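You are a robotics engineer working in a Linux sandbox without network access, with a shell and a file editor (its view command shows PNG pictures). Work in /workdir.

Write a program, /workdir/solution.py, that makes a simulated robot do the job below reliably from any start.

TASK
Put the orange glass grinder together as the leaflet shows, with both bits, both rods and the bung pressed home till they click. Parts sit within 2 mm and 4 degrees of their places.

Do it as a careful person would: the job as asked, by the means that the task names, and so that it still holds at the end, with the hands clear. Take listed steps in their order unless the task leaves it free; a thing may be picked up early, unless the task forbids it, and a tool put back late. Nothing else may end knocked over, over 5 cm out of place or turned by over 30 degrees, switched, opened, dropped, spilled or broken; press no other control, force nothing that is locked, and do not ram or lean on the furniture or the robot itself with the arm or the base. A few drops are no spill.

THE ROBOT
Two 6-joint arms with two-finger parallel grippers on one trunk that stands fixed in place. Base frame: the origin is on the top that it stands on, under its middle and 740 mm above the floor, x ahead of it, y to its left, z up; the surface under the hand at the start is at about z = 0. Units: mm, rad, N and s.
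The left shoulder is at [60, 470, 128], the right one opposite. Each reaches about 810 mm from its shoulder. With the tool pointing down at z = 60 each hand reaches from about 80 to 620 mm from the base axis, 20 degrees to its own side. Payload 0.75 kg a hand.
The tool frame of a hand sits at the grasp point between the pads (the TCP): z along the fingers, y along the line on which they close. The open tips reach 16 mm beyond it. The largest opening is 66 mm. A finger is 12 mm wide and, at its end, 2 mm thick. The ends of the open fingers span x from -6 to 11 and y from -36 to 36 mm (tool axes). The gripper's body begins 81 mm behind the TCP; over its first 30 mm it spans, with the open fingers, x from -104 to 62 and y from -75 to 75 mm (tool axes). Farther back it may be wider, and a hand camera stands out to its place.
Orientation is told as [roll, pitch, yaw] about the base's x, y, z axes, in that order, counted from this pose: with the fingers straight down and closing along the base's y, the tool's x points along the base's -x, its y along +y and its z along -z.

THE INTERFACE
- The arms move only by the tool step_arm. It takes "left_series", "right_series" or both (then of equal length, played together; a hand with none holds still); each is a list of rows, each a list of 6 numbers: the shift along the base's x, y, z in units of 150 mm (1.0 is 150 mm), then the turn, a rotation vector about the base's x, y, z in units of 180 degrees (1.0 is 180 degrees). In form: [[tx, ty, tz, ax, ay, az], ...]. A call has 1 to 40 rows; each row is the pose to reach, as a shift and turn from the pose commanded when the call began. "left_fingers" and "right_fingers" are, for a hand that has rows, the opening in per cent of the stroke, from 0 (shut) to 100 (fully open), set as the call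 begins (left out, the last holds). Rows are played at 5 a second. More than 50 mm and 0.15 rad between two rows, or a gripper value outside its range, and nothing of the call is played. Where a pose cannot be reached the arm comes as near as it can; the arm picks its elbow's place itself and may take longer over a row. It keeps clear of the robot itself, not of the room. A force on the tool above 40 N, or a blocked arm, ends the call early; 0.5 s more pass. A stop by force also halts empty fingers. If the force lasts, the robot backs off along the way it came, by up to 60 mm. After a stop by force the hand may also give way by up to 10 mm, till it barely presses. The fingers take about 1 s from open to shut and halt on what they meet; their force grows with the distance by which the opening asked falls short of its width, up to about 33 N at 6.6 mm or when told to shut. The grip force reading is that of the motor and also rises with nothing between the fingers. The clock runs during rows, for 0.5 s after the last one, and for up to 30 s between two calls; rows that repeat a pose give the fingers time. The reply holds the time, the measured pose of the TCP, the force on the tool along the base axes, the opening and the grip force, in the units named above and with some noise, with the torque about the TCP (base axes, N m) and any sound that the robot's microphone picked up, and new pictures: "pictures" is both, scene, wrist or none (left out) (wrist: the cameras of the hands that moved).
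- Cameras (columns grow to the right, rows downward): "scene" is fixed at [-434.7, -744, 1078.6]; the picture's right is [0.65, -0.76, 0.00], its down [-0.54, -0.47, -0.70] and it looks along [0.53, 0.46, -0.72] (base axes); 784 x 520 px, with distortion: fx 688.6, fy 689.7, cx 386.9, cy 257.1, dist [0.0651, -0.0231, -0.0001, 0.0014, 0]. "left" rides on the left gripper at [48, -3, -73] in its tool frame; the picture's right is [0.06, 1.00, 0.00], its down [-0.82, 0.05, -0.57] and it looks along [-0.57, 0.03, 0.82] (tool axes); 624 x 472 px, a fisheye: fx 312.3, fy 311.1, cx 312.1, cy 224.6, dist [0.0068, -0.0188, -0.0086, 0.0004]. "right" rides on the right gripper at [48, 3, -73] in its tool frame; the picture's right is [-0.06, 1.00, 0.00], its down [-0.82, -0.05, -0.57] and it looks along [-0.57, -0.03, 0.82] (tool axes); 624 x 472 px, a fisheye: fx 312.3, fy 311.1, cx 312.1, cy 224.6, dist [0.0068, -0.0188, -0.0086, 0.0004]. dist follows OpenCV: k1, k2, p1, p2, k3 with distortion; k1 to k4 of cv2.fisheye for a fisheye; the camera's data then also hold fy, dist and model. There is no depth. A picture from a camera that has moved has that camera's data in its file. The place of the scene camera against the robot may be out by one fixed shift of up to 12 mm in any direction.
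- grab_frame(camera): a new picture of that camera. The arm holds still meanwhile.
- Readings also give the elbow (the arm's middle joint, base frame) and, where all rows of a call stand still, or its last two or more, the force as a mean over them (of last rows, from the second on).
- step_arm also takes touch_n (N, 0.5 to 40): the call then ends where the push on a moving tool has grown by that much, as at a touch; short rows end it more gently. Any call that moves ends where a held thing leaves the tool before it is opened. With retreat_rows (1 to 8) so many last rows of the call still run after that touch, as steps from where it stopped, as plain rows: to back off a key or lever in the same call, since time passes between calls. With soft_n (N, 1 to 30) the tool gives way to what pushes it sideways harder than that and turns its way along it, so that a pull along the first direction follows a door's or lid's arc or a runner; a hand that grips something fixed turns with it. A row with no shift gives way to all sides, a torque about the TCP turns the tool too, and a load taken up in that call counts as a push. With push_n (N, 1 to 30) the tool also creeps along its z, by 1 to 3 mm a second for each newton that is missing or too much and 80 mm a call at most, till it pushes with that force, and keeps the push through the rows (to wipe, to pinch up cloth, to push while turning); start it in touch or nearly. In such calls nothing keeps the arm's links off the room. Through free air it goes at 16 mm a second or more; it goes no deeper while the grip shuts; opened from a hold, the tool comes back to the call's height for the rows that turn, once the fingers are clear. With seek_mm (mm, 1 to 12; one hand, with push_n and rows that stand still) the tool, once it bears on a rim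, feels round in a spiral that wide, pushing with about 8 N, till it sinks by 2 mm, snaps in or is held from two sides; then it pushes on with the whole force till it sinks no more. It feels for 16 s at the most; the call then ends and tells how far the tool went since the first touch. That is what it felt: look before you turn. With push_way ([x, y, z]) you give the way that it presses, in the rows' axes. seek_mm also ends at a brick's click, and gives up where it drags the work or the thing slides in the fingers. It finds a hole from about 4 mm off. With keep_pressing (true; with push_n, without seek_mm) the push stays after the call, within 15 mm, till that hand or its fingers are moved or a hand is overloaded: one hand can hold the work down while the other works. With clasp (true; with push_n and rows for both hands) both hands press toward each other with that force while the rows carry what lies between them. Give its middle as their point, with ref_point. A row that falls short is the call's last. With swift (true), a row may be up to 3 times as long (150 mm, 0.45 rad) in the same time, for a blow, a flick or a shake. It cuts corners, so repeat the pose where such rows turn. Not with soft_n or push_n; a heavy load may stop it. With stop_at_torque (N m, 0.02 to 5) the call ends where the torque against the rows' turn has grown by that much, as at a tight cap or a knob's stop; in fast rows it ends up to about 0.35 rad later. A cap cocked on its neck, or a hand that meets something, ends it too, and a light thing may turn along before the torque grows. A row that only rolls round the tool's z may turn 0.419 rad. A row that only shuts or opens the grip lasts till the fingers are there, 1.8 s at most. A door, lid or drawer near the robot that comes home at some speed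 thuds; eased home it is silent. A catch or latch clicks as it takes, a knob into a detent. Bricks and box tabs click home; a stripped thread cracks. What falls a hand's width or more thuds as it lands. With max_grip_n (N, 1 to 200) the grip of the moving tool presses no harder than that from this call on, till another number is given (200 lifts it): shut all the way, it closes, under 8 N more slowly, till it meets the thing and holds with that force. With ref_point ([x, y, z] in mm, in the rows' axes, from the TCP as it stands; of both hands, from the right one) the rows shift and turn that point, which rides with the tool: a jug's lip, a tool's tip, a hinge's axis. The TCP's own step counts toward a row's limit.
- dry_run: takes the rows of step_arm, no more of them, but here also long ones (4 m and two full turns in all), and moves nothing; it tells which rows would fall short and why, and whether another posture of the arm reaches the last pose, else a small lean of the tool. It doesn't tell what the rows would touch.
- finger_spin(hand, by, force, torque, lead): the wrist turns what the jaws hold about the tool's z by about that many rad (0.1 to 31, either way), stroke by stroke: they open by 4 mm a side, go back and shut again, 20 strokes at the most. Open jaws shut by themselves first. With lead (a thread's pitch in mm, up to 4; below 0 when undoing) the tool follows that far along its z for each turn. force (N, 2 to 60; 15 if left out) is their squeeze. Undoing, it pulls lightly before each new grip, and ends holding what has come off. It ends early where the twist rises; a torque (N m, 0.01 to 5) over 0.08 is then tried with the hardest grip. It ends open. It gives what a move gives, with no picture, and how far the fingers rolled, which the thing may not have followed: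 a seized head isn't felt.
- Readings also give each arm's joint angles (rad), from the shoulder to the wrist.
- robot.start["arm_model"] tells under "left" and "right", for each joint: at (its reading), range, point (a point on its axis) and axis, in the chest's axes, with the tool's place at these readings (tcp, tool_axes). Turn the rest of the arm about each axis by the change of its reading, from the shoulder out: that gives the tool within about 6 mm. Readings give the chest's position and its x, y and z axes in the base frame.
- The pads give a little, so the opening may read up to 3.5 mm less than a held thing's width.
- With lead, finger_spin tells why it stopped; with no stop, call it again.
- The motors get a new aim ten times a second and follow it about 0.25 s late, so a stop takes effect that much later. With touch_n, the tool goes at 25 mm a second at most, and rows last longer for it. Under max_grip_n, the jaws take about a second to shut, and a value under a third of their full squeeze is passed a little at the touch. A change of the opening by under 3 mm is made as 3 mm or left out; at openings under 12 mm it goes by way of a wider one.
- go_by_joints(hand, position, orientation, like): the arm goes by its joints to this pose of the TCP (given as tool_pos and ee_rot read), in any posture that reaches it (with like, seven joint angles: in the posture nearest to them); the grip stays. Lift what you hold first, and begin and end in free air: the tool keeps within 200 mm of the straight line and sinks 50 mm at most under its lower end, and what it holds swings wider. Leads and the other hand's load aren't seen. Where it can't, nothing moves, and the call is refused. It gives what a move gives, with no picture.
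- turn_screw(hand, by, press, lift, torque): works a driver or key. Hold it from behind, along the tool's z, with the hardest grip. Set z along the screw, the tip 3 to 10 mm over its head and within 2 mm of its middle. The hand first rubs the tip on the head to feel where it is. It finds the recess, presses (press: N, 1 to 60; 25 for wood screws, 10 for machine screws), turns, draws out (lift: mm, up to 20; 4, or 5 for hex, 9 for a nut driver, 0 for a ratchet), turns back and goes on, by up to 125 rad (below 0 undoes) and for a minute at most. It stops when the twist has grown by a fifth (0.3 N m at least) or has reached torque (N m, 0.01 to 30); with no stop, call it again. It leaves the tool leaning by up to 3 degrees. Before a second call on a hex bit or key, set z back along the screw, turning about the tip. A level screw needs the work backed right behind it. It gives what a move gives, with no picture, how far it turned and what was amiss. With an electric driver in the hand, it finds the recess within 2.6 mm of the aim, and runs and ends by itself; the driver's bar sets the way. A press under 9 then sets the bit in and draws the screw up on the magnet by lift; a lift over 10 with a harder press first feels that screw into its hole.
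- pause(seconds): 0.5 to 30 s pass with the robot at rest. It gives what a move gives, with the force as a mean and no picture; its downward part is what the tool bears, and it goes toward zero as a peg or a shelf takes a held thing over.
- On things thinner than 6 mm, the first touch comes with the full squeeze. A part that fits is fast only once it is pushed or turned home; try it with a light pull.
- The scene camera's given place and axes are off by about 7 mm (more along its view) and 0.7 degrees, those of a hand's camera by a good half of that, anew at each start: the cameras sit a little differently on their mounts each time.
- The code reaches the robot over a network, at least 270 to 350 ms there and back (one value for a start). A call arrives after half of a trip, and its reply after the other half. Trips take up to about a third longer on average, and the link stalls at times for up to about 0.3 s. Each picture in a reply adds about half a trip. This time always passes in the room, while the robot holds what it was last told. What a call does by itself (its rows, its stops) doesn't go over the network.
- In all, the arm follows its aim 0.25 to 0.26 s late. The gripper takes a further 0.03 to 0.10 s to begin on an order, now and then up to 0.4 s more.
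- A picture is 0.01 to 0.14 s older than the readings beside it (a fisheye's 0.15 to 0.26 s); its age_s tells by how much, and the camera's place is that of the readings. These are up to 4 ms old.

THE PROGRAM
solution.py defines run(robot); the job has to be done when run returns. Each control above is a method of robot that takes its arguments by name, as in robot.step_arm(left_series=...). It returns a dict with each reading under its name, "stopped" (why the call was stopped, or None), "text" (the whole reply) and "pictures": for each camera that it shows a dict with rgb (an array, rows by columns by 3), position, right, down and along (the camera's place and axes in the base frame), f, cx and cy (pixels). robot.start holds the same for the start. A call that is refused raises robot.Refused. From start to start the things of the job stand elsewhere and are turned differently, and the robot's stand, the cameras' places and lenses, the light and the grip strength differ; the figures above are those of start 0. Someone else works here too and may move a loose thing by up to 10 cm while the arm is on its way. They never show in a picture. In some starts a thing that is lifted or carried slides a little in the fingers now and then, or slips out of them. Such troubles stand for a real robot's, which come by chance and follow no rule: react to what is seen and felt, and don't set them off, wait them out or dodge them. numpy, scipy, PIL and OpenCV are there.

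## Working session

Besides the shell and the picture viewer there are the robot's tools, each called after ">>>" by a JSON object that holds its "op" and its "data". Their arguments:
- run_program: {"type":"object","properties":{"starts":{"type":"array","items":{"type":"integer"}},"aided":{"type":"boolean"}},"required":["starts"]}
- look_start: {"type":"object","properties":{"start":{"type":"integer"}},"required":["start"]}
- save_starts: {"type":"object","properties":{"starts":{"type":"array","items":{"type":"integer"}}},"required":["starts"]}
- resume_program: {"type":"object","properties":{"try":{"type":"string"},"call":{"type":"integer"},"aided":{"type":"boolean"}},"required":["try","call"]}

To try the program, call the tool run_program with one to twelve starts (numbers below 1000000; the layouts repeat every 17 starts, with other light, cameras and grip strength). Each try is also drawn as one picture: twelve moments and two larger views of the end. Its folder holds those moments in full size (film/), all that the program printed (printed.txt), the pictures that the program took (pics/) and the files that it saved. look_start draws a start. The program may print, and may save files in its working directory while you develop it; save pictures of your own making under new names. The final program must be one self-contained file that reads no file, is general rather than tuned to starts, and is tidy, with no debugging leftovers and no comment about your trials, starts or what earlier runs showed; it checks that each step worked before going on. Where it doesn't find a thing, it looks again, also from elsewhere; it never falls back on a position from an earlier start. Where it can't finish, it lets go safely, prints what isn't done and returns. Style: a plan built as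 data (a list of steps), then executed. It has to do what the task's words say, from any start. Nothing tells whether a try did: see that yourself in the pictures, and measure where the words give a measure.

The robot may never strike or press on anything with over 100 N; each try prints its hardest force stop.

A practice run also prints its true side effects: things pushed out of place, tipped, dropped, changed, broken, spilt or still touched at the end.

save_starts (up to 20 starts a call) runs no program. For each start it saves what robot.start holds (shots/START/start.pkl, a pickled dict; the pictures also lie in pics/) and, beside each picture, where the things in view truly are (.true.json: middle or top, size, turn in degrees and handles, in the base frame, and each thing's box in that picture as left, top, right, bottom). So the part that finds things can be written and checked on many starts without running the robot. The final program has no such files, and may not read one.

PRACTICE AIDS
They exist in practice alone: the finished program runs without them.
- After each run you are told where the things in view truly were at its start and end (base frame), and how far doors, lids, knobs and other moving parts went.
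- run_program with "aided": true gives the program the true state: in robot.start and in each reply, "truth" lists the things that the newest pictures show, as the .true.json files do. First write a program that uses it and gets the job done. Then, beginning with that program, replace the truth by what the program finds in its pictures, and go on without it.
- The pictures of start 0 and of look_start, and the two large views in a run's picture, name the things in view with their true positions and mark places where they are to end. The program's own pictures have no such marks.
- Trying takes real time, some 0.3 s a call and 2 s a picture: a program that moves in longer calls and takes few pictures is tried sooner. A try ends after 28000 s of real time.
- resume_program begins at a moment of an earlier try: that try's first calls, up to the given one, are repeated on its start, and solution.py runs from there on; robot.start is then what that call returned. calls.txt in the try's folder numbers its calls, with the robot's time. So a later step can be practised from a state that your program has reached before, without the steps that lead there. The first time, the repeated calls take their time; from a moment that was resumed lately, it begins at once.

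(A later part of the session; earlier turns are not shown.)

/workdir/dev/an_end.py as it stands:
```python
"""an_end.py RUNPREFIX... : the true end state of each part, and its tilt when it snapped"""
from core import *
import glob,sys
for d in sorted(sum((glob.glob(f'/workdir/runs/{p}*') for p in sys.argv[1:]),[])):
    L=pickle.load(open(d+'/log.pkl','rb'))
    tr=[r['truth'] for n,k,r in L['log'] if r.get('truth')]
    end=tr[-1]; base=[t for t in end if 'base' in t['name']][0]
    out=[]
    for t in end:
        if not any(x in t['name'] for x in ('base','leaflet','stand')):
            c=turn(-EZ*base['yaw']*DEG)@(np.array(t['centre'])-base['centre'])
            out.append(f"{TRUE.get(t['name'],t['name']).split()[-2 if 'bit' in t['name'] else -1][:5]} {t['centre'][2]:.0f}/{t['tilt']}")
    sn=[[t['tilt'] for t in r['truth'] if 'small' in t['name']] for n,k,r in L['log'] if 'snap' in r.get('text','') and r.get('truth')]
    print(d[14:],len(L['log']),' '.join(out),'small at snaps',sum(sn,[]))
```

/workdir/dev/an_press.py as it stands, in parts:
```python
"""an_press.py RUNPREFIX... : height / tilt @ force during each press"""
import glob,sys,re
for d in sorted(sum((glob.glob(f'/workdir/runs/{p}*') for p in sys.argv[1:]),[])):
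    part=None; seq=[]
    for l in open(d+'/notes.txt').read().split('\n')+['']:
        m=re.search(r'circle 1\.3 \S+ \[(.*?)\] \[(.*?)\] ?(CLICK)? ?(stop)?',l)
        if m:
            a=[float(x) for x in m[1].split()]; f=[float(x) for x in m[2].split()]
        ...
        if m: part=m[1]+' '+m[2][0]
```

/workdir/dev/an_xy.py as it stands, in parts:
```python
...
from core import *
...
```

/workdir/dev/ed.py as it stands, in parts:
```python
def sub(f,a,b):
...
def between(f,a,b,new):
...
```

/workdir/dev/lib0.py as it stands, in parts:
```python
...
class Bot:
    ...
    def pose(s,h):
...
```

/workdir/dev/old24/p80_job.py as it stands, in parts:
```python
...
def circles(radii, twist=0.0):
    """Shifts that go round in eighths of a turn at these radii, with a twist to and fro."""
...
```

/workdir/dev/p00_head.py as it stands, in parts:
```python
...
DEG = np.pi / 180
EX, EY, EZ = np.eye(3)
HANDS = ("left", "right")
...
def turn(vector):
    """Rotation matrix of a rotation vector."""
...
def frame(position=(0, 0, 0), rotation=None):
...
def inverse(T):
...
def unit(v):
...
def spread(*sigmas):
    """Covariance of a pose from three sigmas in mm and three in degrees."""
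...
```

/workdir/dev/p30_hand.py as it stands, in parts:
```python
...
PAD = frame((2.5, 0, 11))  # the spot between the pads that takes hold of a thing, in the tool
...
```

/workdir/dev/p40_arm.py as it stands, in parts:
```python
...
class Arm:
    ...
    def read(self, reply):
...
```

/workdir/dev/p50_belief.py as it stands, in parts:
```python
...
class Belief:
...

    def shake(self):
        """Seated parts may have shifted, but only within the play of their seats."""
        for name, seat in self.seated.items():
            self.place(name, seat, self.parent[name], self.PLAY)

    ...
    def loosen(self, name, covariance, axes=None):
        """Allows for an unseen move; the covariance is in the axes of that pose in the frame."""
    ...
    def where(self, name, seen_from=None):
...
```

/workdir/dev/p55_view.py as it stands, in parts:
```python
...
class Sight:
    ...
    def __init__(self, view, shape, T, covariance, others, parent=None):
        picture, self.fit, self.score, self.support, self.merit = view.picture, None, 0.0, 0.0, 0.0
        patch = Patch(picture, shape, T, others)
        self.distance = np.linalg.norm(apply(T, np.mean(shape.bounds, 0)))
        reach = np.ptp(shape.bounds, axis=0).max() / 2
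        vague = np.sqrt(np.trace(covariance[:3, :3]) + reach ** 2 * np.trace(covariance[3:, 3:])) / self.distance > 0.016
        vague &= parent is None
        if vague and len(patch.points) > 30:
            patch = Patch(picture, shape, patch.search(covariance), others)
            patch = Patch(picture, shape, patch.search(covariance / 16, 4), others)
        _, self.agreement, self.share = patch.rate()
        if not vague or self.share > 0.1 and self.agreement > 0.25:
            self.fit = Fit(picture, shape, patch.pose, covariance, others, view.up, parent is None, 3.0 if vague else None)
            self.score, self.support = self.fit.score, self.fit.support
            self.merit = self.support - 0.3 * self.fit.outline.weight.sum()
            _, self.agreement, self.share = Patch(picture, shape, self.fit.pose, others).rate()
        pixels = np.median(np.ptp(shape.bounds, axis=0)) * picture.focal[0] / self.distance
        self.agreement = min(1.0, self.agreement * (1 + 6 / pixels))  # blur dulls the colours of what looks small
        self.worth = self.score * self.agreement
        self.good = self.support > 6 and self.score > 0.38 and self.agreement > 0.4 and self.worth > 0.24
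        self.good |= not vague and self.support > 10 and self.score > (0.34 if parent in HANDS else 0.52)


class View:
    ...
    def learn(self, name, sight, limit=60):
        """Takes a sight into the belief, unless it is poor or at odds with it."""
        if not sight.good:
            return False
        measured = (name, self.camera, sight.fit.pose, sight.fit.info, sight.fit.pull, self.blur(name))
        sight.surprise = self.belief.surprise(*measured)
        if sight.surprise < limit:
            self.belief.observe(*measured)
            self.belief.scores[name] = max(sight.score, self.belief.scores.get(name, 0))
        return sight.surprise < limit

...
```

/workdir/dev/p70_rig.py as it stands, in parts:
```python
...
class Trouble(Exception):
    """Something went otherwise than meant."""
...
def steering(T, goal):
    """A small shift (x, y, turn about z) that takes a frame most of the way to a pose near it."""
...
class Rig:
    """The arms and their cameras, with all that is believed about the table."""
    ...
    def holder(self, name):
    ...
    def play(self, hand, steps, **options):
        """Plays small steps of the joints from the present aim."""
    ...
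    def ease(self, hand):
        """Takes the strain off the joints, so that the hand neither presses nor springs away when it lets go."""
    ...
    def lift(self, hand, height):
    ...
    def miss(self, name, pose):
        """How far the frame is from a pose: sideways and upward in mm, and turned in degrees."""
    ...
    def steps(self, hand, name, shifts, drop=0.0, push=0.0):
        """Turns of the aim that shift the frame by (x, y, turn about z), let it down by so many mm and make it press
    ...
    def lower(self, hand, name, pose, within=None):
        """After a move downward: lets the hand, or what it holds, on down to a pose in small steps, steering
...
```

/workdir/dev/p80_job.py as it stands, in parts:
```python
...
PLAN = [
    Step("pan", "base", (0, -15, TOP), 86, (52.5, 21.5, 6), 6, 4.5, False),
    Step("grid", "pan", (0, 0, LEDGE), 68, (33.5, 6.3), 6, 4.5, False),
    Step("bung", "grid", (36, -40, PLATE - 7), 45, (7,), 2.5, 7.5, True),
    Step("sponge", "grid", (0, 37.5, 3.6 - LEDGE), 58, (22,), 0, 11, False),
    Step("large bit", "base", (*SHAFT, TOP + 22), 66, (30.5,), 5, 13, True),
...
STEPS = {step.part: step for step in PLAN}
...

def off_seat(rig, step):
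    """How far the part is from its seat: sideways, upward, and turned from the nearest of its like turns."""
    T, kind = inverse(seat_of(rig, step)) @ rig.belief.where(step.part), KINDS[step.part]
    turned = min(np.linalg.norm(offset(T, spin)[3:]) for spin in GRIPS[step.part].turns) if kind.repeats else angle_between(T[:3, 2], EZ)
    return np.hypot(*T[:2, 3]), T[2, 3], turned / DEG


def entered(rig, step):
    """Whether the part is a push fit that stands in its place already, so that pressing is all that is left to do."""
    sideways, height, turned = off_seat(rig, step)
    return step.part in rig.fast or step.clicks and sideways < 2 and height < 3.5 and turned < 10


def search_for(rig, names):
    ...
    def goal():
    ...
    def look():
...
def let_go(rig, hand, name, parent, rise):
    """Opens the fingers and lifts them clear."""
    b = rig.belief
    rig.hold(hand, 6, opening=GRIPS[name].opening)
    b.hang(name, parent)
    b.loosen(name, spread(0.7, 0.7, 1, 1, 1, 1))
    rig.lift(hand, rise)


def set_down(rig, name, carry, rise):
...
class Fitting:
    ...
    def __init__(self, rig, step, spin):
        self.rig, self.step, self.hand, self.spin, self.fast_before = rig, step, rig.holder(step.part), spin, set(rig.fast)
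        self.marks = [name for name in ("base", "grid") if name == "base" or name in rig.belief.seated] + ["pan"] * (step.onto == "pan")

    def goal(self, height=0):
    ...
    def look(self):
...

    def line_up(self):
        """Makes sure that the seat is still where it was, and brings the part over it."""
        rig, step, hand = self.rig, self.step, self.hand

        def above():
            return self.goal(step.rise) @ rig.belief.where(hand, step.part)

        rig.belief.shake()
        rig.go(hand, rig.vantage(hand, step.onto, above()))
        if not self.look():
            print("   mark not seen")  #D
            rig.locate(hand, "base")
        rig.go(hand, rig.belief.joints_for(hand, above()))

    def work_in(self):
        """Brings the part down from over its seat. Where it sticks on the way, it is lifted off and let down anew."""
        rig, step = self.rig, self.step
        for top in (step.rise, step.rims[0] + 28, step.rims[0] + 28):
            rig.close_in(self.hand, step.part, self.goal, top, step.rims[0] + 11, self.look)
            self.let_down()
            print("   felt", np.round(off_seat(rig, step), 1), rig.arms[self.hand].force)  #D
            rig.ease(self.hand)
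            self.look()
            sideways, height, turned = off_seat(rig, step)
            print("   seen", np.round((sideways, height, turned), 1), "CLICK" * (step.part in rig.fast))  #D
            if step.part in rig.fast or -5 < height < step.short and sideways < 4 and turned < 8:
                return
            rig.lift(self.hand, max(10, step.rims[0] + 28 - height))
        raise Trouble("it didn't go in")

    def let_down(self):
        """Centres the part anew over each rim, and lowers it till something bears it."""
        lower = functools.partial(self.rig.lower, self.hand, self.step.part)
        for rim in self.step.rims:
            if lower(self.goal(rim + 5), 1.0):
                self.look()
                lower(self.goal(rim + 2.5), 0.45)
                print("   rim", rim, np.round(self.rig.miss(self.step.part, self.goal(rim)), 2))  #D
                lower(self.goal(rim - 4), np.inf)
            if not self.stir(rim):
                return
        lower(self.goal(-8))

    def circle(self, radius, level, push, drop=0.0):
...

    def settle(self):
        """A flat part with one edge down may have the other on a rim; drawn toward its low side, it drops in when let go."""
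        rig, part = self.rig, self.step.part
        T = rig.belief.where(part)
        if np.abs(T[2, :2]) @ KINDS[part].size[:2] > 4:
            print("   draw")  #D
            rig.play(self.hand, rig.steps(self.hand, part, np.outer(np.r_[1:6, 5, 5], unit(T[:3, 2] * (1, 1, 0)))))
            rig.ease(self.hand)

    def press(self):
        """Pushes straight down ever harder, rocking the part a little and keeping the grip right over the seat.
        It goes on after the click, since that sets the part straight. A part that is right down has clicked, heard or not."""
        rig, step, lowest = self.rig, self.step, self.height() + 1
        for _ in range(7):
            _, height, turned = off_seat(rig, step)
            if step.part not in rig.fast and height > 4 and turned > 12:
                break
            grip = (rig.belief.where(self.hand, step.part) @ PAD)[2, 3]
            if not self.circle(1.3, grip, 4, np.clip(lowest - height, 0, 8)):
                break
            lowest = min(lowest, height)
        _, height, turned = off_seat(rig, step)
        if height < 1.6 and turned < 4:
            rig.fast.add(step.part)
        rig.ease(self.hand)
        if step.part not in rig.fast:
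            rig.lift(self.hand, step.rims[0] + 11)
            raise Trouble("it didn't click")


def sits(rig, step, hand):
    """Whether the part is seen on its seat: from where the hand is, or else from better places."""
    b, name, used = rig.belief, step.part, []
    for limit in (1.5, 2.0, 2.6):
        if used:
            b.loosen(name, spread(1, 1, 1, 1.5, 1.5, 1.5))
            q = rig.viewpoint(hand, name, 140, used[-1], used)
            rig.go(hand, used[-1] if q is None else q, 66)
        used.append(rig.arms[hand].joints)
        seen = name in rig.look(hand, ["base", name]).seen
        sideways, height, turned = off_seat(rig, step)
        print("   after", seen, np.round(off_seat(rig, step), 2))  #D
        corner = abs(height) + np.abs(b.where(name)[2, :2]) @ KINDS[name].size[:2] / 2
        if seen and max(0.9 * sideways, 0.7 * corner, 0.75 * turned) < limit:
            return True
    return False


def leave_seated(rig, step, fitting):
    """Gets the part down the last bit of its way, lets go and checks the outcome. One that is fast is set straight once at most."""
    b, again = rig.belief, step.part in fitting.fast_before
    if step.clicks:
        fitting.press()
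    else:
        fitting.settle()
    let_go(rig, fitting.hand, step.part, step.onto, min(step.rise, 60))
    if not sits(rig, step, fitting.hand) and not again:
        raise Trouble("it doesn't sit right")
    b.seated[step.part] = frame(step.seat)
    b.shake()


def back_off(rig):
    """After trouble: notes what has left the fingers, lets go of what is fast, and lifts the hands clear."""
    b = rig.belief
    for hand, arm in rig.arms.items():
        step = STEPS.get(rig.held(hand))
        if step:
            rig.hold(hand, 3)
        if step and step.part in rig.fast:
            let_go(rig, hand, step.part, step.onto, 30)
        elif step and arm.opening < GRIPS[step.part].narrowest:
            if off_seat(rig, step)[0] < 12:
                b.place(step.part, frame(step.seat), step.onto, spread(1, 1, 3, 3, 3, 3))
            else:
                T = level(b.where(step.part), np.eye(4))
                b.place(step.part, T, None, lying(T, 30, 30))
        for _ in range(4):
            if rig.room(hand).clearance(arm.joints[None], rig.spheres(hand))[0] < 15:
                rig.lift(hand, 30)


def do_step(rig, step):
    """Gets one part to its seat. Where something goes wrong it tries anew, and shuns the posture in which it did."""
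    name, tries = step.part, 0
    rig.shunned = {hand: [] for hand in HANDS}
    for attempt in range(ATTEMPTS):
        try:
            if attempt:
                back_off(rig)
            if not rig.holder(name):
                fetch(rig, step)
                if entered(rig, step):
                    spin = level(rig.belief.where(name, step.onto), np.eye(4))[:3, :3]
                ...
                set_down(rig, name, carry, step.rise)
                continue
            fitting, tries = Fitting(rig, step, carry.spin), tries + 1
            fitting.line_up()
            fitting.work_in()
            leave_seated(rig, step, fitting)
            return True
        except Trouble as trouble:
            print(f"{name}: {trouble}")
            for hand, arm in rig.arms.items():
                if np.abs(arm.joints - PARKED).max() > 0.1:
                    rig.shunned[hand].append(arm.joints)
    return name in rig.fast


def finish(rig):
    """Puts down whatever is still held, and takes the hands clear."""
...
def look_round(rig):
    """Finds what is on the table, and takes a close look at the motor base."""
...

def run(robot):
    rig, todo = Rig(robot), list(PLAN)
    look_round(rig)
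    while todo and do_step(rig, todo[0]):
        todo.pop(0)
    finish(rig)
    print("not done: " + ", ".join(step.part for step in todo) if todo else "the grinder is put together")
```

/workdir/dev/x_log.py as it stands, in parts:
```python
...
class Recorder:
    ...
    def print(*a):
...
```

```bash
cd /workdir/dev; export OMP_NUM_THREADS=1; mkdir -p old28; cp p??_*.py old28/; python - <<'E'
from ed import *
f='p80_job.py'
sub(f,'''def off_seat(rig, step):''','''def home_of(rig, name):
    """Where the thing belongs on the motor base, if all under it stand in the middle of their play."""
    return home_of(rig, STEPS[name].onto) @ frame(STEPS[name].seat) if name in STEPS else rig.belief.where(name)


def off_seat(rig, step):''')
sub(f,'''    sideways, height, turned = off_seat(rig, step)
    return step.part in rig.fast or step.clicks''','''    sideways, height, turned = off_seat(rig, step)
    if sideways > 6:
        rig.fast.discard(step.part)
    return step.part in rig.fast or step.clicks''')
sub(f,'''self.rig, self.step, self.hand, self.spin, self.fast_before = rig, step, rig.holder(step.part), spin, set(rig.fast)''','''self.rig, self.step, self.hand, self.spin = rig, step, rig.holder(step.part), spin''')
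sub(f,'''    def line_up(self):''','''    def look_in_touch(self):
        """In touch, the arm may have bent, the part may have swivelled in the fingers, and a loose thing under it may have slid."""
        b, step = self.rig.belief, self.step
        b.loosen(self.hand, b.BEND / 4)
        b.loosen(step.part, spread(0, 0, 0.3, 0, 1.5, 0), b.where(self.hand, step.part) @ PAD)
        if step.onto in b.seated:
            b.loosen(step.onto, b.PLAY)
        self.look()

    def set_upright(self):
        """A push fit whose foot has caught swivels in the fingers; taking the grip back over the foot sets it upright."""
        rig, b, part, hand = self.rig, self.rig.belief, self.step.part, self.hand
        T, grip = b.where(part), b.where(hand) @ PAD
        across = unit(np.cross(grip[:3, 1], EZ))
        lean, lever = T[:3, 2] @ across, (inverse(T) @ grip)[2, 3]
        if self.step.clicks and abs(lean) > 2.5 * DEG and lever > 3:
            way = -np.sign(lean) * across
            for count in range(12):
                rig.play(hand, rig.steps(hand, part, np.array([0.5 * way] * 2)))
                moved = (b.where(hand) @ PAD - grip)[:3, 3] @ way
                if moved > abs(lean) * lever - 0.2:
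                    break
            b.pose[part] = inverse(b.where(hand)) @ frame(T[:3, 3], turn(np.cross(EZ, way) * moved / lever) @ T[:3, :3])
            self.look_in_touch()
            print("   upright", np.round((lean / DEG, lever, count, moved), 1), np.round(off_seat(rig, self.step), 1))  #D

    def line_up(self):''')
sub(f,'''            rig.ease(self.hand)
            self.look()
            sideways, height, turned = off_seat(rig, step)''','''            rig.ease(self.hand)
            self.look_in_touch()
            sideways, height, turned = off_seat(rig, step)''')
between(f,'''        lower(self.goal(-8))
''','''    def settle(self):''','''        lower(self.goal(-8), np.inf if self.step.onto in self.rig.belief.seated else None)

    def circle(self, radius, push, drop=0.0, middle=0.0):
        """Moves the part once round in a circle, and pushes it down so many N harder."""
        rig, part = self.rig, self.step.part
        stopped = rig.play(self.hand, rig.steps(self.hand, part, radius * self.CIRCLE + middle, drop, push))
        self.look_in_touch()
        print("   circle", radius, push, np.round(off_seat(rig, self.step), 1), rig.arms[self.hand].force, "CLICK" * (part in rig.fast), stopped or "")  #D
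        self.set_upright()
        return not stopped

    def stir(self, rim):
        """While the part rests on the rim, moves it round the seat's axis in ever wider circles. Tells whether it sank."""
        rig, step = self.rig, self.step
        self.look_in_touch()
        self.set_upright()
        for radius in (1.5, 2, 2.5, 3, 3.5, 4, 5, 6):
            middle = steering(rig.belief.where(step.part), self.goal())
            if radius > step.stir or self.height() < rim - 2 or not self.circle(radius, 1, middle=middle):
                break
        return self.height() < rim - 2

''')
between(f,'''    def press(self):''','''def sits(rig''','''    def press(self):
        """Pushes straight down ever harder, rocking the part a little. It goes on after the click, since
        that sets the part straight. A part that is right down has clicked, heard or not."""
        rig, step, lowest, hardest = self.rig, self.step, self.height() + 1, 0
        for count in range(11):
            (_, height, turned), fast = off_seat(rig, step), step.part in rig.fast
            force = rig.arms[self.hand].force[2]
            hardest = max(hardest, force)
            if fast and hardest > 24 and turned < 2.5 and count > 2 or not fast and height > 4 and turned > 12:
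                break
            if not self.circle(1.3, 4 * (hardest < 27), np.clip(lowest - height, 0, 8)):
                break
            lowest = min(lowest, height)
        _, height, turned = off_seat(rig, step)
        if height < 1.6 and turned < 4:
            rig.fast.add(step.part)
        rig.ease(self.hand)
        if step.part not in rig.fast:
            rig.lift(self.hand, step.rims[0] + 11)
            raise Trouble("it didn't click")

    def draw_to_middle(self):
        """The pan and the grid have too much play together; a part that is fast in the grid draws it to the middle."""
        rig, b, step = self.rig, self.rig.belief, self.step
        for _ in range(4):
            self.look_in_touch()
            place = home_of(rig, step.onto) @ b.where(step.part, step.onto)
            sideways, _, turned = rig.miss(step.part, place)
            print("   middle", np.round((sideways, turned), 2))  #D
            if sideways < 0.45 and turned < 0.5:
                break
            for _ in range(4):
                rig.play(self.hand, rig.steps(self.hand, step.part, np.array([steering(b.where(step.part), place)] * 2)))


''')
between(f,'''def leave_seated(rig''','''def back_off(rig''','''def leave_seated(rig, step, fitting):
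    """Gets the part down the last bit of its way, lets go and checks the outcome."""
    if not step.clicks:
        fitting.settle()
    else:
        fitting.press()
        if step.onto in rig.belief.seated:
            fitting.draw_to_middle()
    let_go(rig, fitting.hand, step.part, step.onto, min(step.rise, 60))
    if not sits(rig, step, fitting.hand):
        raise Trouble("it doesn't sit right")


''')
sub(f,'''    b.loosen(name, spread(0.7, 0.7, 1, 1, 1, 1))
''','''    b.loosen(name, spread(0.7, 0.7, 1, 1, 1, 1))
    if parent in b.seated:
        b.loosen(parent, b.PLAY)
''')
sub(f,'''    """Gets one part to its seat. Where something goes wrong it tries anew, and shuns the posture in which it did."""
    name, tries = step.part, 0
''','''    """Gets one part to its seat, and tells whether it sits well. Where something goes wrong it tries
    anew and shuns the posture in which it did; a part that is fast is set straight twice at most."""
    name, tries, mends = step.part, 0, 0
''')
sub(f,'''                back_off(rig)
            if not rig.holder(name):''','''                back_off(rig)
            if mends > 2:
                break
            if not rig.holder(name):''')
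sub(f,'''            print(f"{name}: {trouble}")
''','''            print(f"{name}: {trouble}")
            mends += name in rig.fast
''')
sub(f,'''    return name in rig.fast
''','''    return False
''')
between(f,'''def run(robot):''',None,'') if False else None
s=open(f).read(); i=s.index('def run(robot):')
s=s[:i]+'''def run(robot):
    rig, done = Rig(robot), set()
    look_round(rig)
    for step in PLAN:
        if do_step(rig, step):
            done.add(step.part)
        elif step.part not in rig.fast or rig.holder(step.part):
            break
        rig.belief.seated[step.part] = frame(step.seat)
        rig.belief.shake()
    finish(rig)
    missing = [step.part for step in PLAN if step.part not in done]
    print("not done: " + ", ".join(missing) if missing else "the grinder is put together")
'''
open(f,'w').write(s)
sub('p55_view.py','''self.score > (0.34 if parent in HANDS else 0.52)''','''self.score > (0.34 if parent in HANDS else 0.44 if parent and reach < 20 else 0.52)''')
E
cat ed.py mk.sh; sed -n '/^class Fitting/,/^def sits/p' p80_job.py | head -150
```

```text
def sub(f,a,b):
    s=open(f).read(); assert s.count(a)==1,(f,a,s.count(a)); open(f,'w').write(s.replace(a,b))
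def between(f,a,b,new):
    s=open(f).read(); i=s.index(a); j=s.index(b,i+1) if b else len(s); open(f,'w').write(s[:i]+new+s[j:])
#!/bin/bash
cd /workdir/dev; cat p[0-9][0-9]_*.py "$@" > /workdir/solution.py
class Fitting:
    """One go at getting a held part into its seat, where it is to have that spin about its own axis."""

    EIGHTHS = np.arange(9) * np.pi / 4
    CIRCLE = np.vstack([np.c_[np.cos(EIGHTHS), np.sin(EIGHTHS), 0.003 * np.sin(2 * EIGHTHS)], np.zeros((2, 3))])

    def __init__(self, rig, step, spin):
        self.rig, self.step, self.hand, self.spin = rig, step, rig.holder(step.part), spin
        self.marks = [name for name in ("base", "grid") if name == "base" or name in rig.belief.seated] + ["pan"] * (step.onto == "pan")

    def goal(self, height=0):
        return raised(seat_of(self.rig, self.step) @ self.spin, height)

    def height(self):
        return off_seat(self.rig, self.step)[1]

    def look(self):
        return check_hold(self.rig, self.hand, self.step.part, self.marks)

    def look_in_touch(self):
        """In touch, the arm may have bent, the part may have swivelled in the fingers, and a loose thing under it may have slid."""
        b, step = self.rig.belief, self.step
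        b.loosen(self.hand, b.BEND / 4)
        b.loosen(step.part, spread(0, 0, 0.3, 0, 1.5, 0), b.where(self.hand, step.part) @ PAD)
        if step.onto in b.seated:
            b.loosen(step.onto, b.PLAY)
        self.look()

    def set_upright(self):
        """A push fit whose foot has caught swivels in the fingers; taking the grip back over the foot sets it upright."""
        rig, b, part, hand = self.rig, self.rig.belief, self.step.part, self.hand
        T, grip = b.where(part), b.where(hand) @ PAD
        across = unit(np.cross(grip[:3, 1], EZ))
        lean, lever = T[:3, 2] @ across, (inverse(T) @ grip)[2, 3]
        if self.step.clicks and abs(lean) > 2.5 * DEG and lever > 3:
            way = -np.sign(lean) * across
            for count in range(12):
                rig.play(hand, rig.steps(hand, part, np.array([0.5 * way] * 2)))
                moved = (b.where(hand) @ PAD - grip)[:3, 3] @ way
                if moved > abs(lean) * lever - 0.2:
                    break
            b.pose[part] = inverse(b.where(hand)) @ frame(T[:3, 3], turn(np.cross(EZ, way) * moved / lever) @ T[:3, :3])
            self.look_in_touch()
            print("   upright", np.round((lean / DEG, lever, count, moved), 1), np.round(off_seat(rig, self.step), 1))  #D

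    def line_up(self):
        """Makes sure that the seat is still where it was, and brings the part over it."""
        rig, step, hand = self.rig, self.step, self.hand

        def above():
            return self.goal(step.rise) @ rig.belief.where(hand, step.part)

        rig.belief.shake()
        rig.go(hand, rig.vantage(hand, step.onto, above()))
        if not self.look():
            print("   mark not seen")  #D
            rig.locate(hand, "base")
        rig.go(hand, rig.belief.joints_for(hand, above()))

    def work_in(self):
        """Brings the part down from over its seat. Where it sticks on the way, it is lifted off and let down anew."""
        rig, step = self.rig, self.step
        for top in (step.rise, step.rims[0] + 28, step.rims[0] + 28):
            rig.close_in(self.hand, step.part, self.goal, top, step.rims[0] + 11, self.look)
            self.let_down()
            print("   felt", np.round(off_seat(rig, step), 1), rig.arms[self.hand].force)  #D
            rig.ease(self.hand)
            self.look_in_touch()
            sideways, height, turned = off_seat(rig, step)
            print("   seen", np.round((sideways, height, turned), 1), "CLICK" * (step.part in rig.fast))  #D
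            if step.part in rig.fast or -5 < height < step.short and sideways < 4 and turned < 8:
                return
            rig.lift(self.hand, max(10, step.rims[0] + 28 - height))
        raise Trouble("it didn't go in")

    def let_down(self):
        """Centres the part anew over each rim, and lowers it till something bears it."""
        lower = functools.partial(self.rig.lower, self.hand, self.step.part)
        for rim in self.step.rims:
            if lower(self.goal(rim + 5), 1.0):
                self.look()
                lower(self.goal(rim + 2.5), 0.45)
                print("   rim", rim, np.round(self.rig.miss(self.step.part, self.goal(rim)), 2))  #D
                lower(self.goal(rim - 4), np.inf)
            if not self.stir(rim):
                return
        lower(self.goal(-8), np.inf if self.step.onto in self.rig.belief.seated else None)

    def circle(self, radius, push, drop=0.0, middle=0.0):
        """Moves the part once round in a circle, and pushes it down so many N harder."""
        rig, part = self.rig, self.step.part
        stopped = rig.play(self.hand, rig.steps(self.hand, part, radius * self.CIRCLE + middle, drop, push))
        self.look_in_touch()
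        print("   circle", radius, push, np.round(off_seat(rig, self.step), 1), rig.arms[self.hand].force, "CLICK" * (part in rig.fast), stopped or "")  #D
        self.set_upright()
        return not stopped

    def stir(self, rim):
        """While the part rests on the rim, moves it round the seat's axis in ever wider circles. Tells whether it sank."""
        rig, step = self.rig, self.step
        self.look_in_touch()
        self.set_upright()
        for radius in (1.5, 2, 2.5, 3, 3.5, 4, 5, 6):
            middle = steering(rig.belief.where(step.part), self.goal())
            if radius > step.stir or self.height() < rim - 2 or not self.circle(radius, 1, middle=middle):
                break
        return self.height() < rim - 2

    def settle(self):
        """A flat part with one edge down may have the other on a rim; drawn toward its low side, it drops in when let go."""
        rig, part = self.rig, self.step.part
        T = rig.belief.where(part)
        if np.abs(T[2, :2]) @ KINDS[part].size[:2] > 4:
            print("   draw")  #D
            rig.play(self.hand, rig.steps(self.hand, part, np.outer(np.r_[1:6, 5, 5], unit(T[:3, 2] * (1, 1, 0)))))
            rig.ease(self.hand)

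    def press(self):
        """Pushes straight down ever harder, rocking the part a little. It goes on after the click, since
        that sets the part straight. A part that is right down has clicked, heard or not."""
        rig, step, lowest, hardest = self.rig, self.step, self.height() + 1, 0
        for count in range(11):
            (_, height, turned), fast = off_seat(rig, step), step.part in rig.fast
            force = rig.arms[self.hand].force[2]
            hardest = max(hardest, force)
            if fast and hardest > 24 and turned < 2.5 and count > 2 or not fast and height > 4 and turned > 12:
                break
            if not self.circle(1.3, 4 * (hardest < 27), np.clip(lowest - height, 0, 8)):
                break
            lowest = min(lowest, height)
        _, height, turned = off_seat(rig, step)
        if height < 1.6 and turned < 4:
            rig.fast.add(step.part)
        rig.ease(self.hand)
        if step.part not in rig.fast:
            rig.lift(self.hand, step.rims[0] + 11)
            raise Trouble("it didn't click")

    def draw_to_middle(self):
        """The pan and the grid have too much play together; a part that is fast in the grid draws it to the middle."""
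        rig, b, step = self.rig, self.rig.belief, self.step
        for _ in range(4):
            self.look_in_touch()
            place = home_of(rig, step.onto) @ b.where(step.part, step.onto)
            sideways, _, turned = rig.miss(step.part, place)
            print("   middle", np.round((sideways, turned), 2))  #D
            if sideways < 0.45 and turned < 0.5:
                break
            for _ in range(4):
                rig.play(self.hand, rig.steps(self.hand, step.part, np.array([steering(b.where(step.part), place)] * 2)))
```

```bash
cd /workdir/dev; export OMP_NUM_THREADS=1; python - <<'E'
from ed import *
sub('p80_job.py','''        rig.belief.seated[step.part] = frame(step.seat)
        rig.belief.shake()
''','''        rig.belief.seat(step.part, frame(step.seat), step.onto)
''')
sub('p50_belief.py','''    def shake(self):''','''    def seat(self, name, pose, parent):
        self.seated[name], self.parent[name] = pose, parent
        self.shake()

    def shake(self):''')
E
./mk.sh x_log.py; python -m pyflakes ../solution.py 2>&1 | head; python -c "import ast;ast.parse(open('/workdir/solution.py').read())"
```

```text
python3.13: No module named pyflakes
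```

>>> {"op": "run_program", "data": {"starts": [10,14,0,13], "aided": true}}

```text
start 10: the program ran to its end; ended at 1663 s after 861 calls; force stops 0; side effects: none; picture: runs/029_start10/film.png
truly, at the start (base frame, mm): grinder motor base middle [260.0, -42.0, 63.0], turned -20.0 degrees; grinder water pan middle [160.0, 191.0, 13.0], turned 35.0 degrees; grinder work grid middle [214.0, -266.0, 12.0], turned 16.0 degrees; wick sponge middle [70.0, -316.0, 23.0], turned -84.0 degrees; splash shield middle [394.0, 350.0, 69.0], turned -100.0 degrees; large grinding bit middle [304.0, -456.0, 11.0], turned 119.0 degrees; small grinding bit middle [359.0, -269.0, 15.0], turned 83.0 degrees; filler bung middle [469.0, 298.0, 10.0], turned 17.0 degrees; shield rod middle [372.0, 232.0, 42.0], turned -100.0 degrees; shield rod middle [364.0, 182.0, 42.0], turned -100.0 degrees; draining stand middle [380.0, 271.0, 16.0], turned -100.0 degrees; grinder leaflet middle [608.0, -200.0, 133.0], turned -83.0 degrees
truly, at the end (base frame, mm): grinder motor base middle [260.0, -42.0, 63.0], turned -20.0 degrees; grinder water pan middle [254.0, -55.0, 85.0], turned -20.0 degrees; grinder work grid middle [254.0, -54.0, 103.0], turned -20.0 degrees; wick sponge middle [267.0, -19.0, 99.0], turned 161.0 degrees; splash shield middle [286.0, 31.0, 133.0], turned -20.0 degrees; large grinding bit middle [261.0, -37.0, 105.0], turned -134.0 degrees; small grinding bit middle [261.0, -37.0, 131.0], turned 133.0 degrees; filler bung middle [274.0, -104.0, 101.0], turned 34.0 degrees; shield rod middle [230.0, 52.0, 96.0], turned -156.0 degrees; shield rod middle [343.0, 11.0, 96.0], turned -127.0 degrees; draining stand middle [376.0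, 272.0, 16.0], turned -101.0 degrees
[251] bung: it didn't click
[861] the grinder is put together

start 14: the program ran to its end; ended at 1412 s after 802 calls; force stops 0; side effects: none; picture: runs/029_start14/film.png
truly, at the start (base frame, mm): grinder motor base middle [282.0, 36.0, 63.0], turned -100.0 degrees; grinder water pan middle [99.0, 258.0, 13.0], turned 132.0 degrees; grinder work grid middle [255.0, -193.0, 12.0], turned -78.0 degrees; wick sponge middle [420.0, -314.0, 23.0], turned -176.0 degrees; splash shield middle [351.0, 408.0, 69.0], turned -92.0 degrees; large grinding bit middle [42.0, -126.0, 11.0], turned -40.0 degrees; small grinding bit middle [336.0, -371.0, 15.0], turned -47.0 degrees; filler bung middle [429.0, 410.0, 10.0], turned 86.0 degrees; shield rod middle [347.0, 288.0, 42.0], turned -92.0 degrees; shield rod middle [345.0, 238.0, 42.0], turned -92.0 degrees; draining stand middle [348.0, 328.0, 16.0], turned -92.0 degrees; grinder leaflet middle [558.0, -28.0, 133.0], turned -88.0 degrees
truly, at the end (base frame, mm): grinder motor base middle [282.0, 36.0, 63.0], turned -100.0 degrees; grinder water pan middle [267.0, 38.0, 85.0], turned -100.0 degrees; grinder work grid middle [268.0, 39.0, 103.0], turned -100.0 degrees; wick sponge middle [304.0, 33.0, 99.0], turned -100.0 degrees; splash shield middle [359.0, 23.0, 133.0], turned -100.0 degrees; large grinding bit middle [287.0, 35.0, 105.0], turned 87.0 degrees; small grinding bit middle [287.0, 35.0, 131.0], turned -118.0 degrees; filler bung middle [222.0, 10.0, 101.0], turned 146.0 degrees; shield rod middle [369.0, 82.0, 96.0], turned -145.0 degrees; shield rod middle [349.0, -37.0, 96.0], turned -116.0 degrees; draining stand middle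 [346.0, 329.0, 16.0], turned -92.0 degrees
[802] the grinder is put together

start 0: the program ran to its end; ended at 377 s after 190 calls; force stops 0; side effects: none; picture: runs/029_start0/film.png
truly, at the start (base frame, mm): grinder motor base middle [259.0, -94.0, 63.0], turned -96.0 degrees; grinder water pan middle [176.0, 179.0, 13.0], turned 2.0 degrees; grinder work grid middle [166.0, -284.0, 12.0], turned 79.0 degrees; wick sponge middle [285.0, -490.0, 23.0], turned 141.0 degrees; splash shield middle [429.0, 251.0, 69.0], turned -90.0 degrees; large grinding bit middle [225.0, -410.0, 11.0], turned 141.0 degrees; small grinding bit middle [273.0, -271.0, 15.0], turned -64.0 degrees; filler bung middle [366.0, -235.0, 10.0], turned -137.0 degrees; shield rod middle [430.0, 131.0, 42.0], turned -90.0 degrees; shield rod middle [430.0, 81.0, 42.0], turned -90.0 degrees; grinder leaflet middle [548.0, -292.0, 133.0], turned -95.0 degrees; draining stand middle [429.0, 171.0, 16.0], turned -90.0 degrees
truly, at the end (base frame, mm): grinder motor base middle [259.0, -94.0, 63.0], turned -96.0 degrees; grinder water pan middle [245.0, -93.0, 85.0], turned -96.0 degrees; grinder work grid middle [245.0, -92.0, 103.0], turned -96.0 degrees; wick sponge middle [285.0, -490.0, 23.0], turned 141.0 degrees; splash shield middle [429.0, 251.0, 69.0], turned -90.0 degrees; large grinding bit middle [225.0, -410.0, 11.0], turned 141.0 degrees; small grinding bit middle [273.0, -271.0, 15.0], turned -64.0 degrees; filler bung middle [366.0, -235.0, 10.0], turned -137.0 degrees; shield rod middle [430.0, 131.0, 42.0], turned -90.0 degrees; shield rod middle [430.0, 81.0, 42.0], turned -90.0 degrees; grinder leaflet middle [548.0, -292.0, 133.0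], turned -95.0 degrees
[167] bung: no way to take hold of it
[169] bung: no way to take hold of it
[171] bung: no way to take hold of it
[173] bung: no way to take hold of it
[175] bung: no way to take hold of it
[177] bung: no way to take hold of it
[179] bung: no way to take hold of it
[181] bung: no way to take hold of it
[183] bung: no way to take hold of it
[185] bung: no way to take hold of it
[187] bung: no way to take hold of it
[189] bung: no way to take hold of it
[190] not done: bung, sponge, large bit, small bit, first rod, second rod, shield

start 13: the program ran to its end; ended at 1280 s after 666 calls; force stops 0; side effects: none; picture: runs/029_start13/film.png
truly, at the start (base frame, mm): grinder motor base middle [177.0, 54.0, 63.0], turned -85.0 degrees; grinder water pan middle [-28.0, 287.0, 13.0], turned -95.0 degrees; grinder work grid middle [226.0, -200.0, 12.0], turned -133.0 degrees; wick sponge middle [48.0, -170.0, 23.0], turned -157.0 degrees; splash shield middle [285.0, 459.0, 69.0], turned -87.0 degrees; large grinding bit middle [269.0, -374.0, 11.0], turned 51.0 degrees; small grinding bit middle [-7.0, -254.0, 15.0], turned 35.0 degrees; filler bung middle [218.0, 232.0, 10.0], turned 175.0 degrees; shield rod middle [291.0, 339.0, 42.0], turned -87.0 degrees; shield rod middle [294.0, 289.0, 42.0], turned -87.0 degrees; draining stand middle [289.0, 379.0, 16.0], turned -87.0 degrees
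truly, at the end (base frame, mm): grinder motor base middle [177.0, 54.0, 63.0], turned -85.0 degrees; grinder water pan middle [162.0, 53.0, 85.0], turned -86.0 degrees; grinder work grid middle [161.0, 53.0, 103.0], turned -86.0 degrees; wick sponge middle [198.0, 56.0, 99.0], turned 94.0 degrees; splash shield middle [255.0, 61.0, 133.0], turned -85.0 degrees; large grinding bit middle [182.0, 54.0, 105.0], turned 72.0 degrees; small grinding bit middle [182.0, 54.0, 131.0], turned -11.0 degrees; filler bung middle [124.0, 15.0, 101.0], turned 38.0 degrees; shield rod middle [250.0, 121.0, 96.0], turned -161.0 degrees; shield rod middle [260.0, 1.0, 96.0], turned -146.0 degrees; draining stand middle [285.0, 381.0, 16.0], turned -87.0 degrees
[666] the grinder is put together
```

```bash
cd /workdir/dev; export OMP_NUM_THREADS=1; python an_end.py 029; python an_xy.py 029; python an_press.py 029 | sort -k2,3 -s; grep -h "upright\|middle" ../runs/029*/notes.txt | cut -c1-80; tail -32 ../runs/029_start0/notes.txt | head -12; python sv.py 029_start0 163 169 1
```

```text
029_start0 190 pan 85/0 grid 103/0 spong 23/0 shiel 69/0 large 11/0 small 15/0 bung 10/0 rod 42/0 rod 42/0 small at snaps []
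029_start10 861 pan 85/0 grid 103/0 spong 99/0 shiel 133/0 large 105/0 small 131/0 bung 101/0 rod 96/0 rod 96/0 small at snaps [0, 0, 1, 0]
029_start13 666 pan 85/0 grid 103/0 spong 99/0 shiel 133/0 large 105/0 small 131/1 bung 101/0 rod 96/0 rod 96/0 small at snaps [0, 0, 1, 1, 1]
029_start14 802 pan 85/0 grid 103/0 spong 99/0 shiel 133/0 large 105/0 small 131/1 bung 101/0 rod 96/0 rod 96/0 small at snaps [0, 0, 1, 1]
029_start0 pan  0.5, 1.0/0 grid -0.5, 0.9/0 bung 93.0,176.2 spong 391.1,44.8/57 large 317.8,-5.8 small 174.6,27.4
029_start10 pan -1.2, 0.7/0 grid -1.5, 1.7/0 bung -1.6, 1.5 spong -1.3, 1.5/1 large -0.8, 0.0 small -0.8, 0.0
029_start13 pan -0.3,-0.0/-1 grid -0.4,-1.0/-1 bung -1.8,-1.2 spong -0.2,-1.4/-1 large  0.4,-0.0 small  0.4,-0.0
029_start14 pan  0.6,-0.1/0 grid -0.5, 0.7/0 bung  0.0, 0.4 spong -0.9,-0.3/0 large  0.1, 0.1 small  0.1, 0.1
start10 bung l 7.1/2@7 7.0/2@6 6.8/2@13 6.6/0@18 6.5/0@26 6.6/1@21 6.6/1@30 6.6/1@28 6.6/1@30 6.6/1@33 6.6/1@34
start13 bung l 4.5/1@6 4.3/1@9 3.9/1@12 3.2/1@14 -0.1/0@18* -0.6/0@23* -0.6/0@30*
start14 bung l 4.4/1@4 4.2/1@7 3.6/1@13 -0.5/1@15* -0.4/2@22* -0.8/1@24*
start10 bung r 4.5/1@1 4.2/1@7 4.1/1@12 3.7/1@12 0.1/1@21* -0.1/1@26*
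start10 first rod l 2.3/1@9 2.3/1@8 2.3/0@11 1.2/0@18* 1.3/0@24*
start13 first rod l 2.2/2@8 2.2/1@7 2.1/1@11 1.0/0@19* 0.7/1@20* 1.3/1@26*
start14 first rod l 1.9/2@5 1.8/2@8 1.7/2@14 0.9/1@19* 0.8/1@23* 1.4/1@27*
start10 large bit r 6.2/1@3 6.1/1@2 6.0/1@11 2.0/1@8 0.3/0@23* -0.2/0@24* 0.2/0@25*
start13 large bit r 7.6/1@10 6.9/1@4 6.2/1@7 2.6/1@12 0.4/1@23* 0.0/0@25*
start14 large bit l 5.9/0@2 5.9/0@7 5.8/0@16 2.9/0@12 1.1/0@16* 1.1/0@25*
start10 second rod l 0.1/6@3 0.5/3@5 0.3/1@14 0.2/2@15 -0.9/2@17 -0.9/2@26 -0.9/2@34 -0.8/2@29 -0.7/2@20 -0.9/2@33 -0.8/2@34
start13 second rod l 2.5/2@6 2.5/1@10 2.3/1@11 1.4/1@17* 1.1/1@21* 1.3/1@18* 1.3/1@27*
start14 second rod l 1.7/0@6 1.6/1@11 1.6/0@12 0.7/1@13* 0.5/0@18* 0.4/1@19* 0.6/1@27*
start10 small bit r 6.3/1@6 6.2/1@8 6.3/1@10 5.6/1@15 1.4/2@15* 1.3/2@20* 1.3/2@32*
start13 small bit r 8.8/2@-1 7.8/2@6 6.6/2@5 1.5/1@8* 1.6/2@15* 1.5/2@21* 1.4/2@28*
start14 small bit r 6.1/4@2 5.4/1@6 2.6/1@7 1.8/1@18 0.9/0@23 0.9/0@19 0.8/1@37 0.9/1@22 0.9/1@29 1.0/1@33 1.0/1@22
[364]    middle [0.99 1.64]
[369]    middle [0.12 0.47]
[600]    upright [11.1  8.5 11.   0.3] [ 1.2  7.9 10.2]
[608]    upright [10.3  8.3  4.   1.4] [1.4 7.9 3.1]
[761]    upright [ 5.5 34.  11.   2.2] [0.5 0.2 1. ]
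[776]    upright [-3.2 33.4 11.   1.2] [0.4 0.4 1.2]
[261]    middle [1.1  0.24]
[266]    middle [0.33 0.2 ]
[221]    middle [0.59 0.55]
[226]    middle [0.43 0.6 ]
[231]    middle [0.24 0.63]
[236]    middle [0.64 0.7 ]
[435]    upright [2.7 8.5 8.  0.3] [1.1 8.6 2.5]
[485]    upright [ 3.   8.3 11.   0.2] [1.3 8.5 3.4]
[500]    upright [ 3.   8.4 11.   0.3] [1.3 8.8 2.1]
[529]    upright [ 4.2  8.4 11.  -0. ] [1.  6.3 4.2]
[544]    upright [ 4.5  8.4 11.   0.1] [1.2 6.3 3.8]
[557]    upright [4.  8.3 9.  0.5] [1.2 6.2 1.4]
[577]    upright [-4.   8.1 11.   0.1] [1. 6. 4.]
[48]    close pan [12.2   0.71  1.75  0.3 ]
[60]    rim 52.5 [0.34 0.82 0.88]
[75]    rim 21.5 [0.24 3.23 1.9 ]
[88]    rim 6 [0.43 3.04 2.48]
[96]    circle 1.5 1 [0.8 4.1 2.4] [  5.2 -10.8  10.8]  
[98]    circle 2 1 [0.9 4.  2.4] [  4.3 -15.4  11.9]  
[99]    felt [1.  4.2 2.7] [  4.3 -13.2  14.3]
[101]    seen [0.9 4.  2.5] 
[101]    draw
[106]    after True [0.61 0.67 0.53]
[109] grid right 0.11 tilt 0 at [61.  0. 14.] False
[115]    close right [25.23  0.96 -1.11  0.18]
165 r base 0.70 0.74 s89 x2 | grid 0.85 0.91 s375 x0 |
167 r bung 0.75 0.99 s43 x26 |
169 r bung 0.77 1.00 s45 x5 |
```

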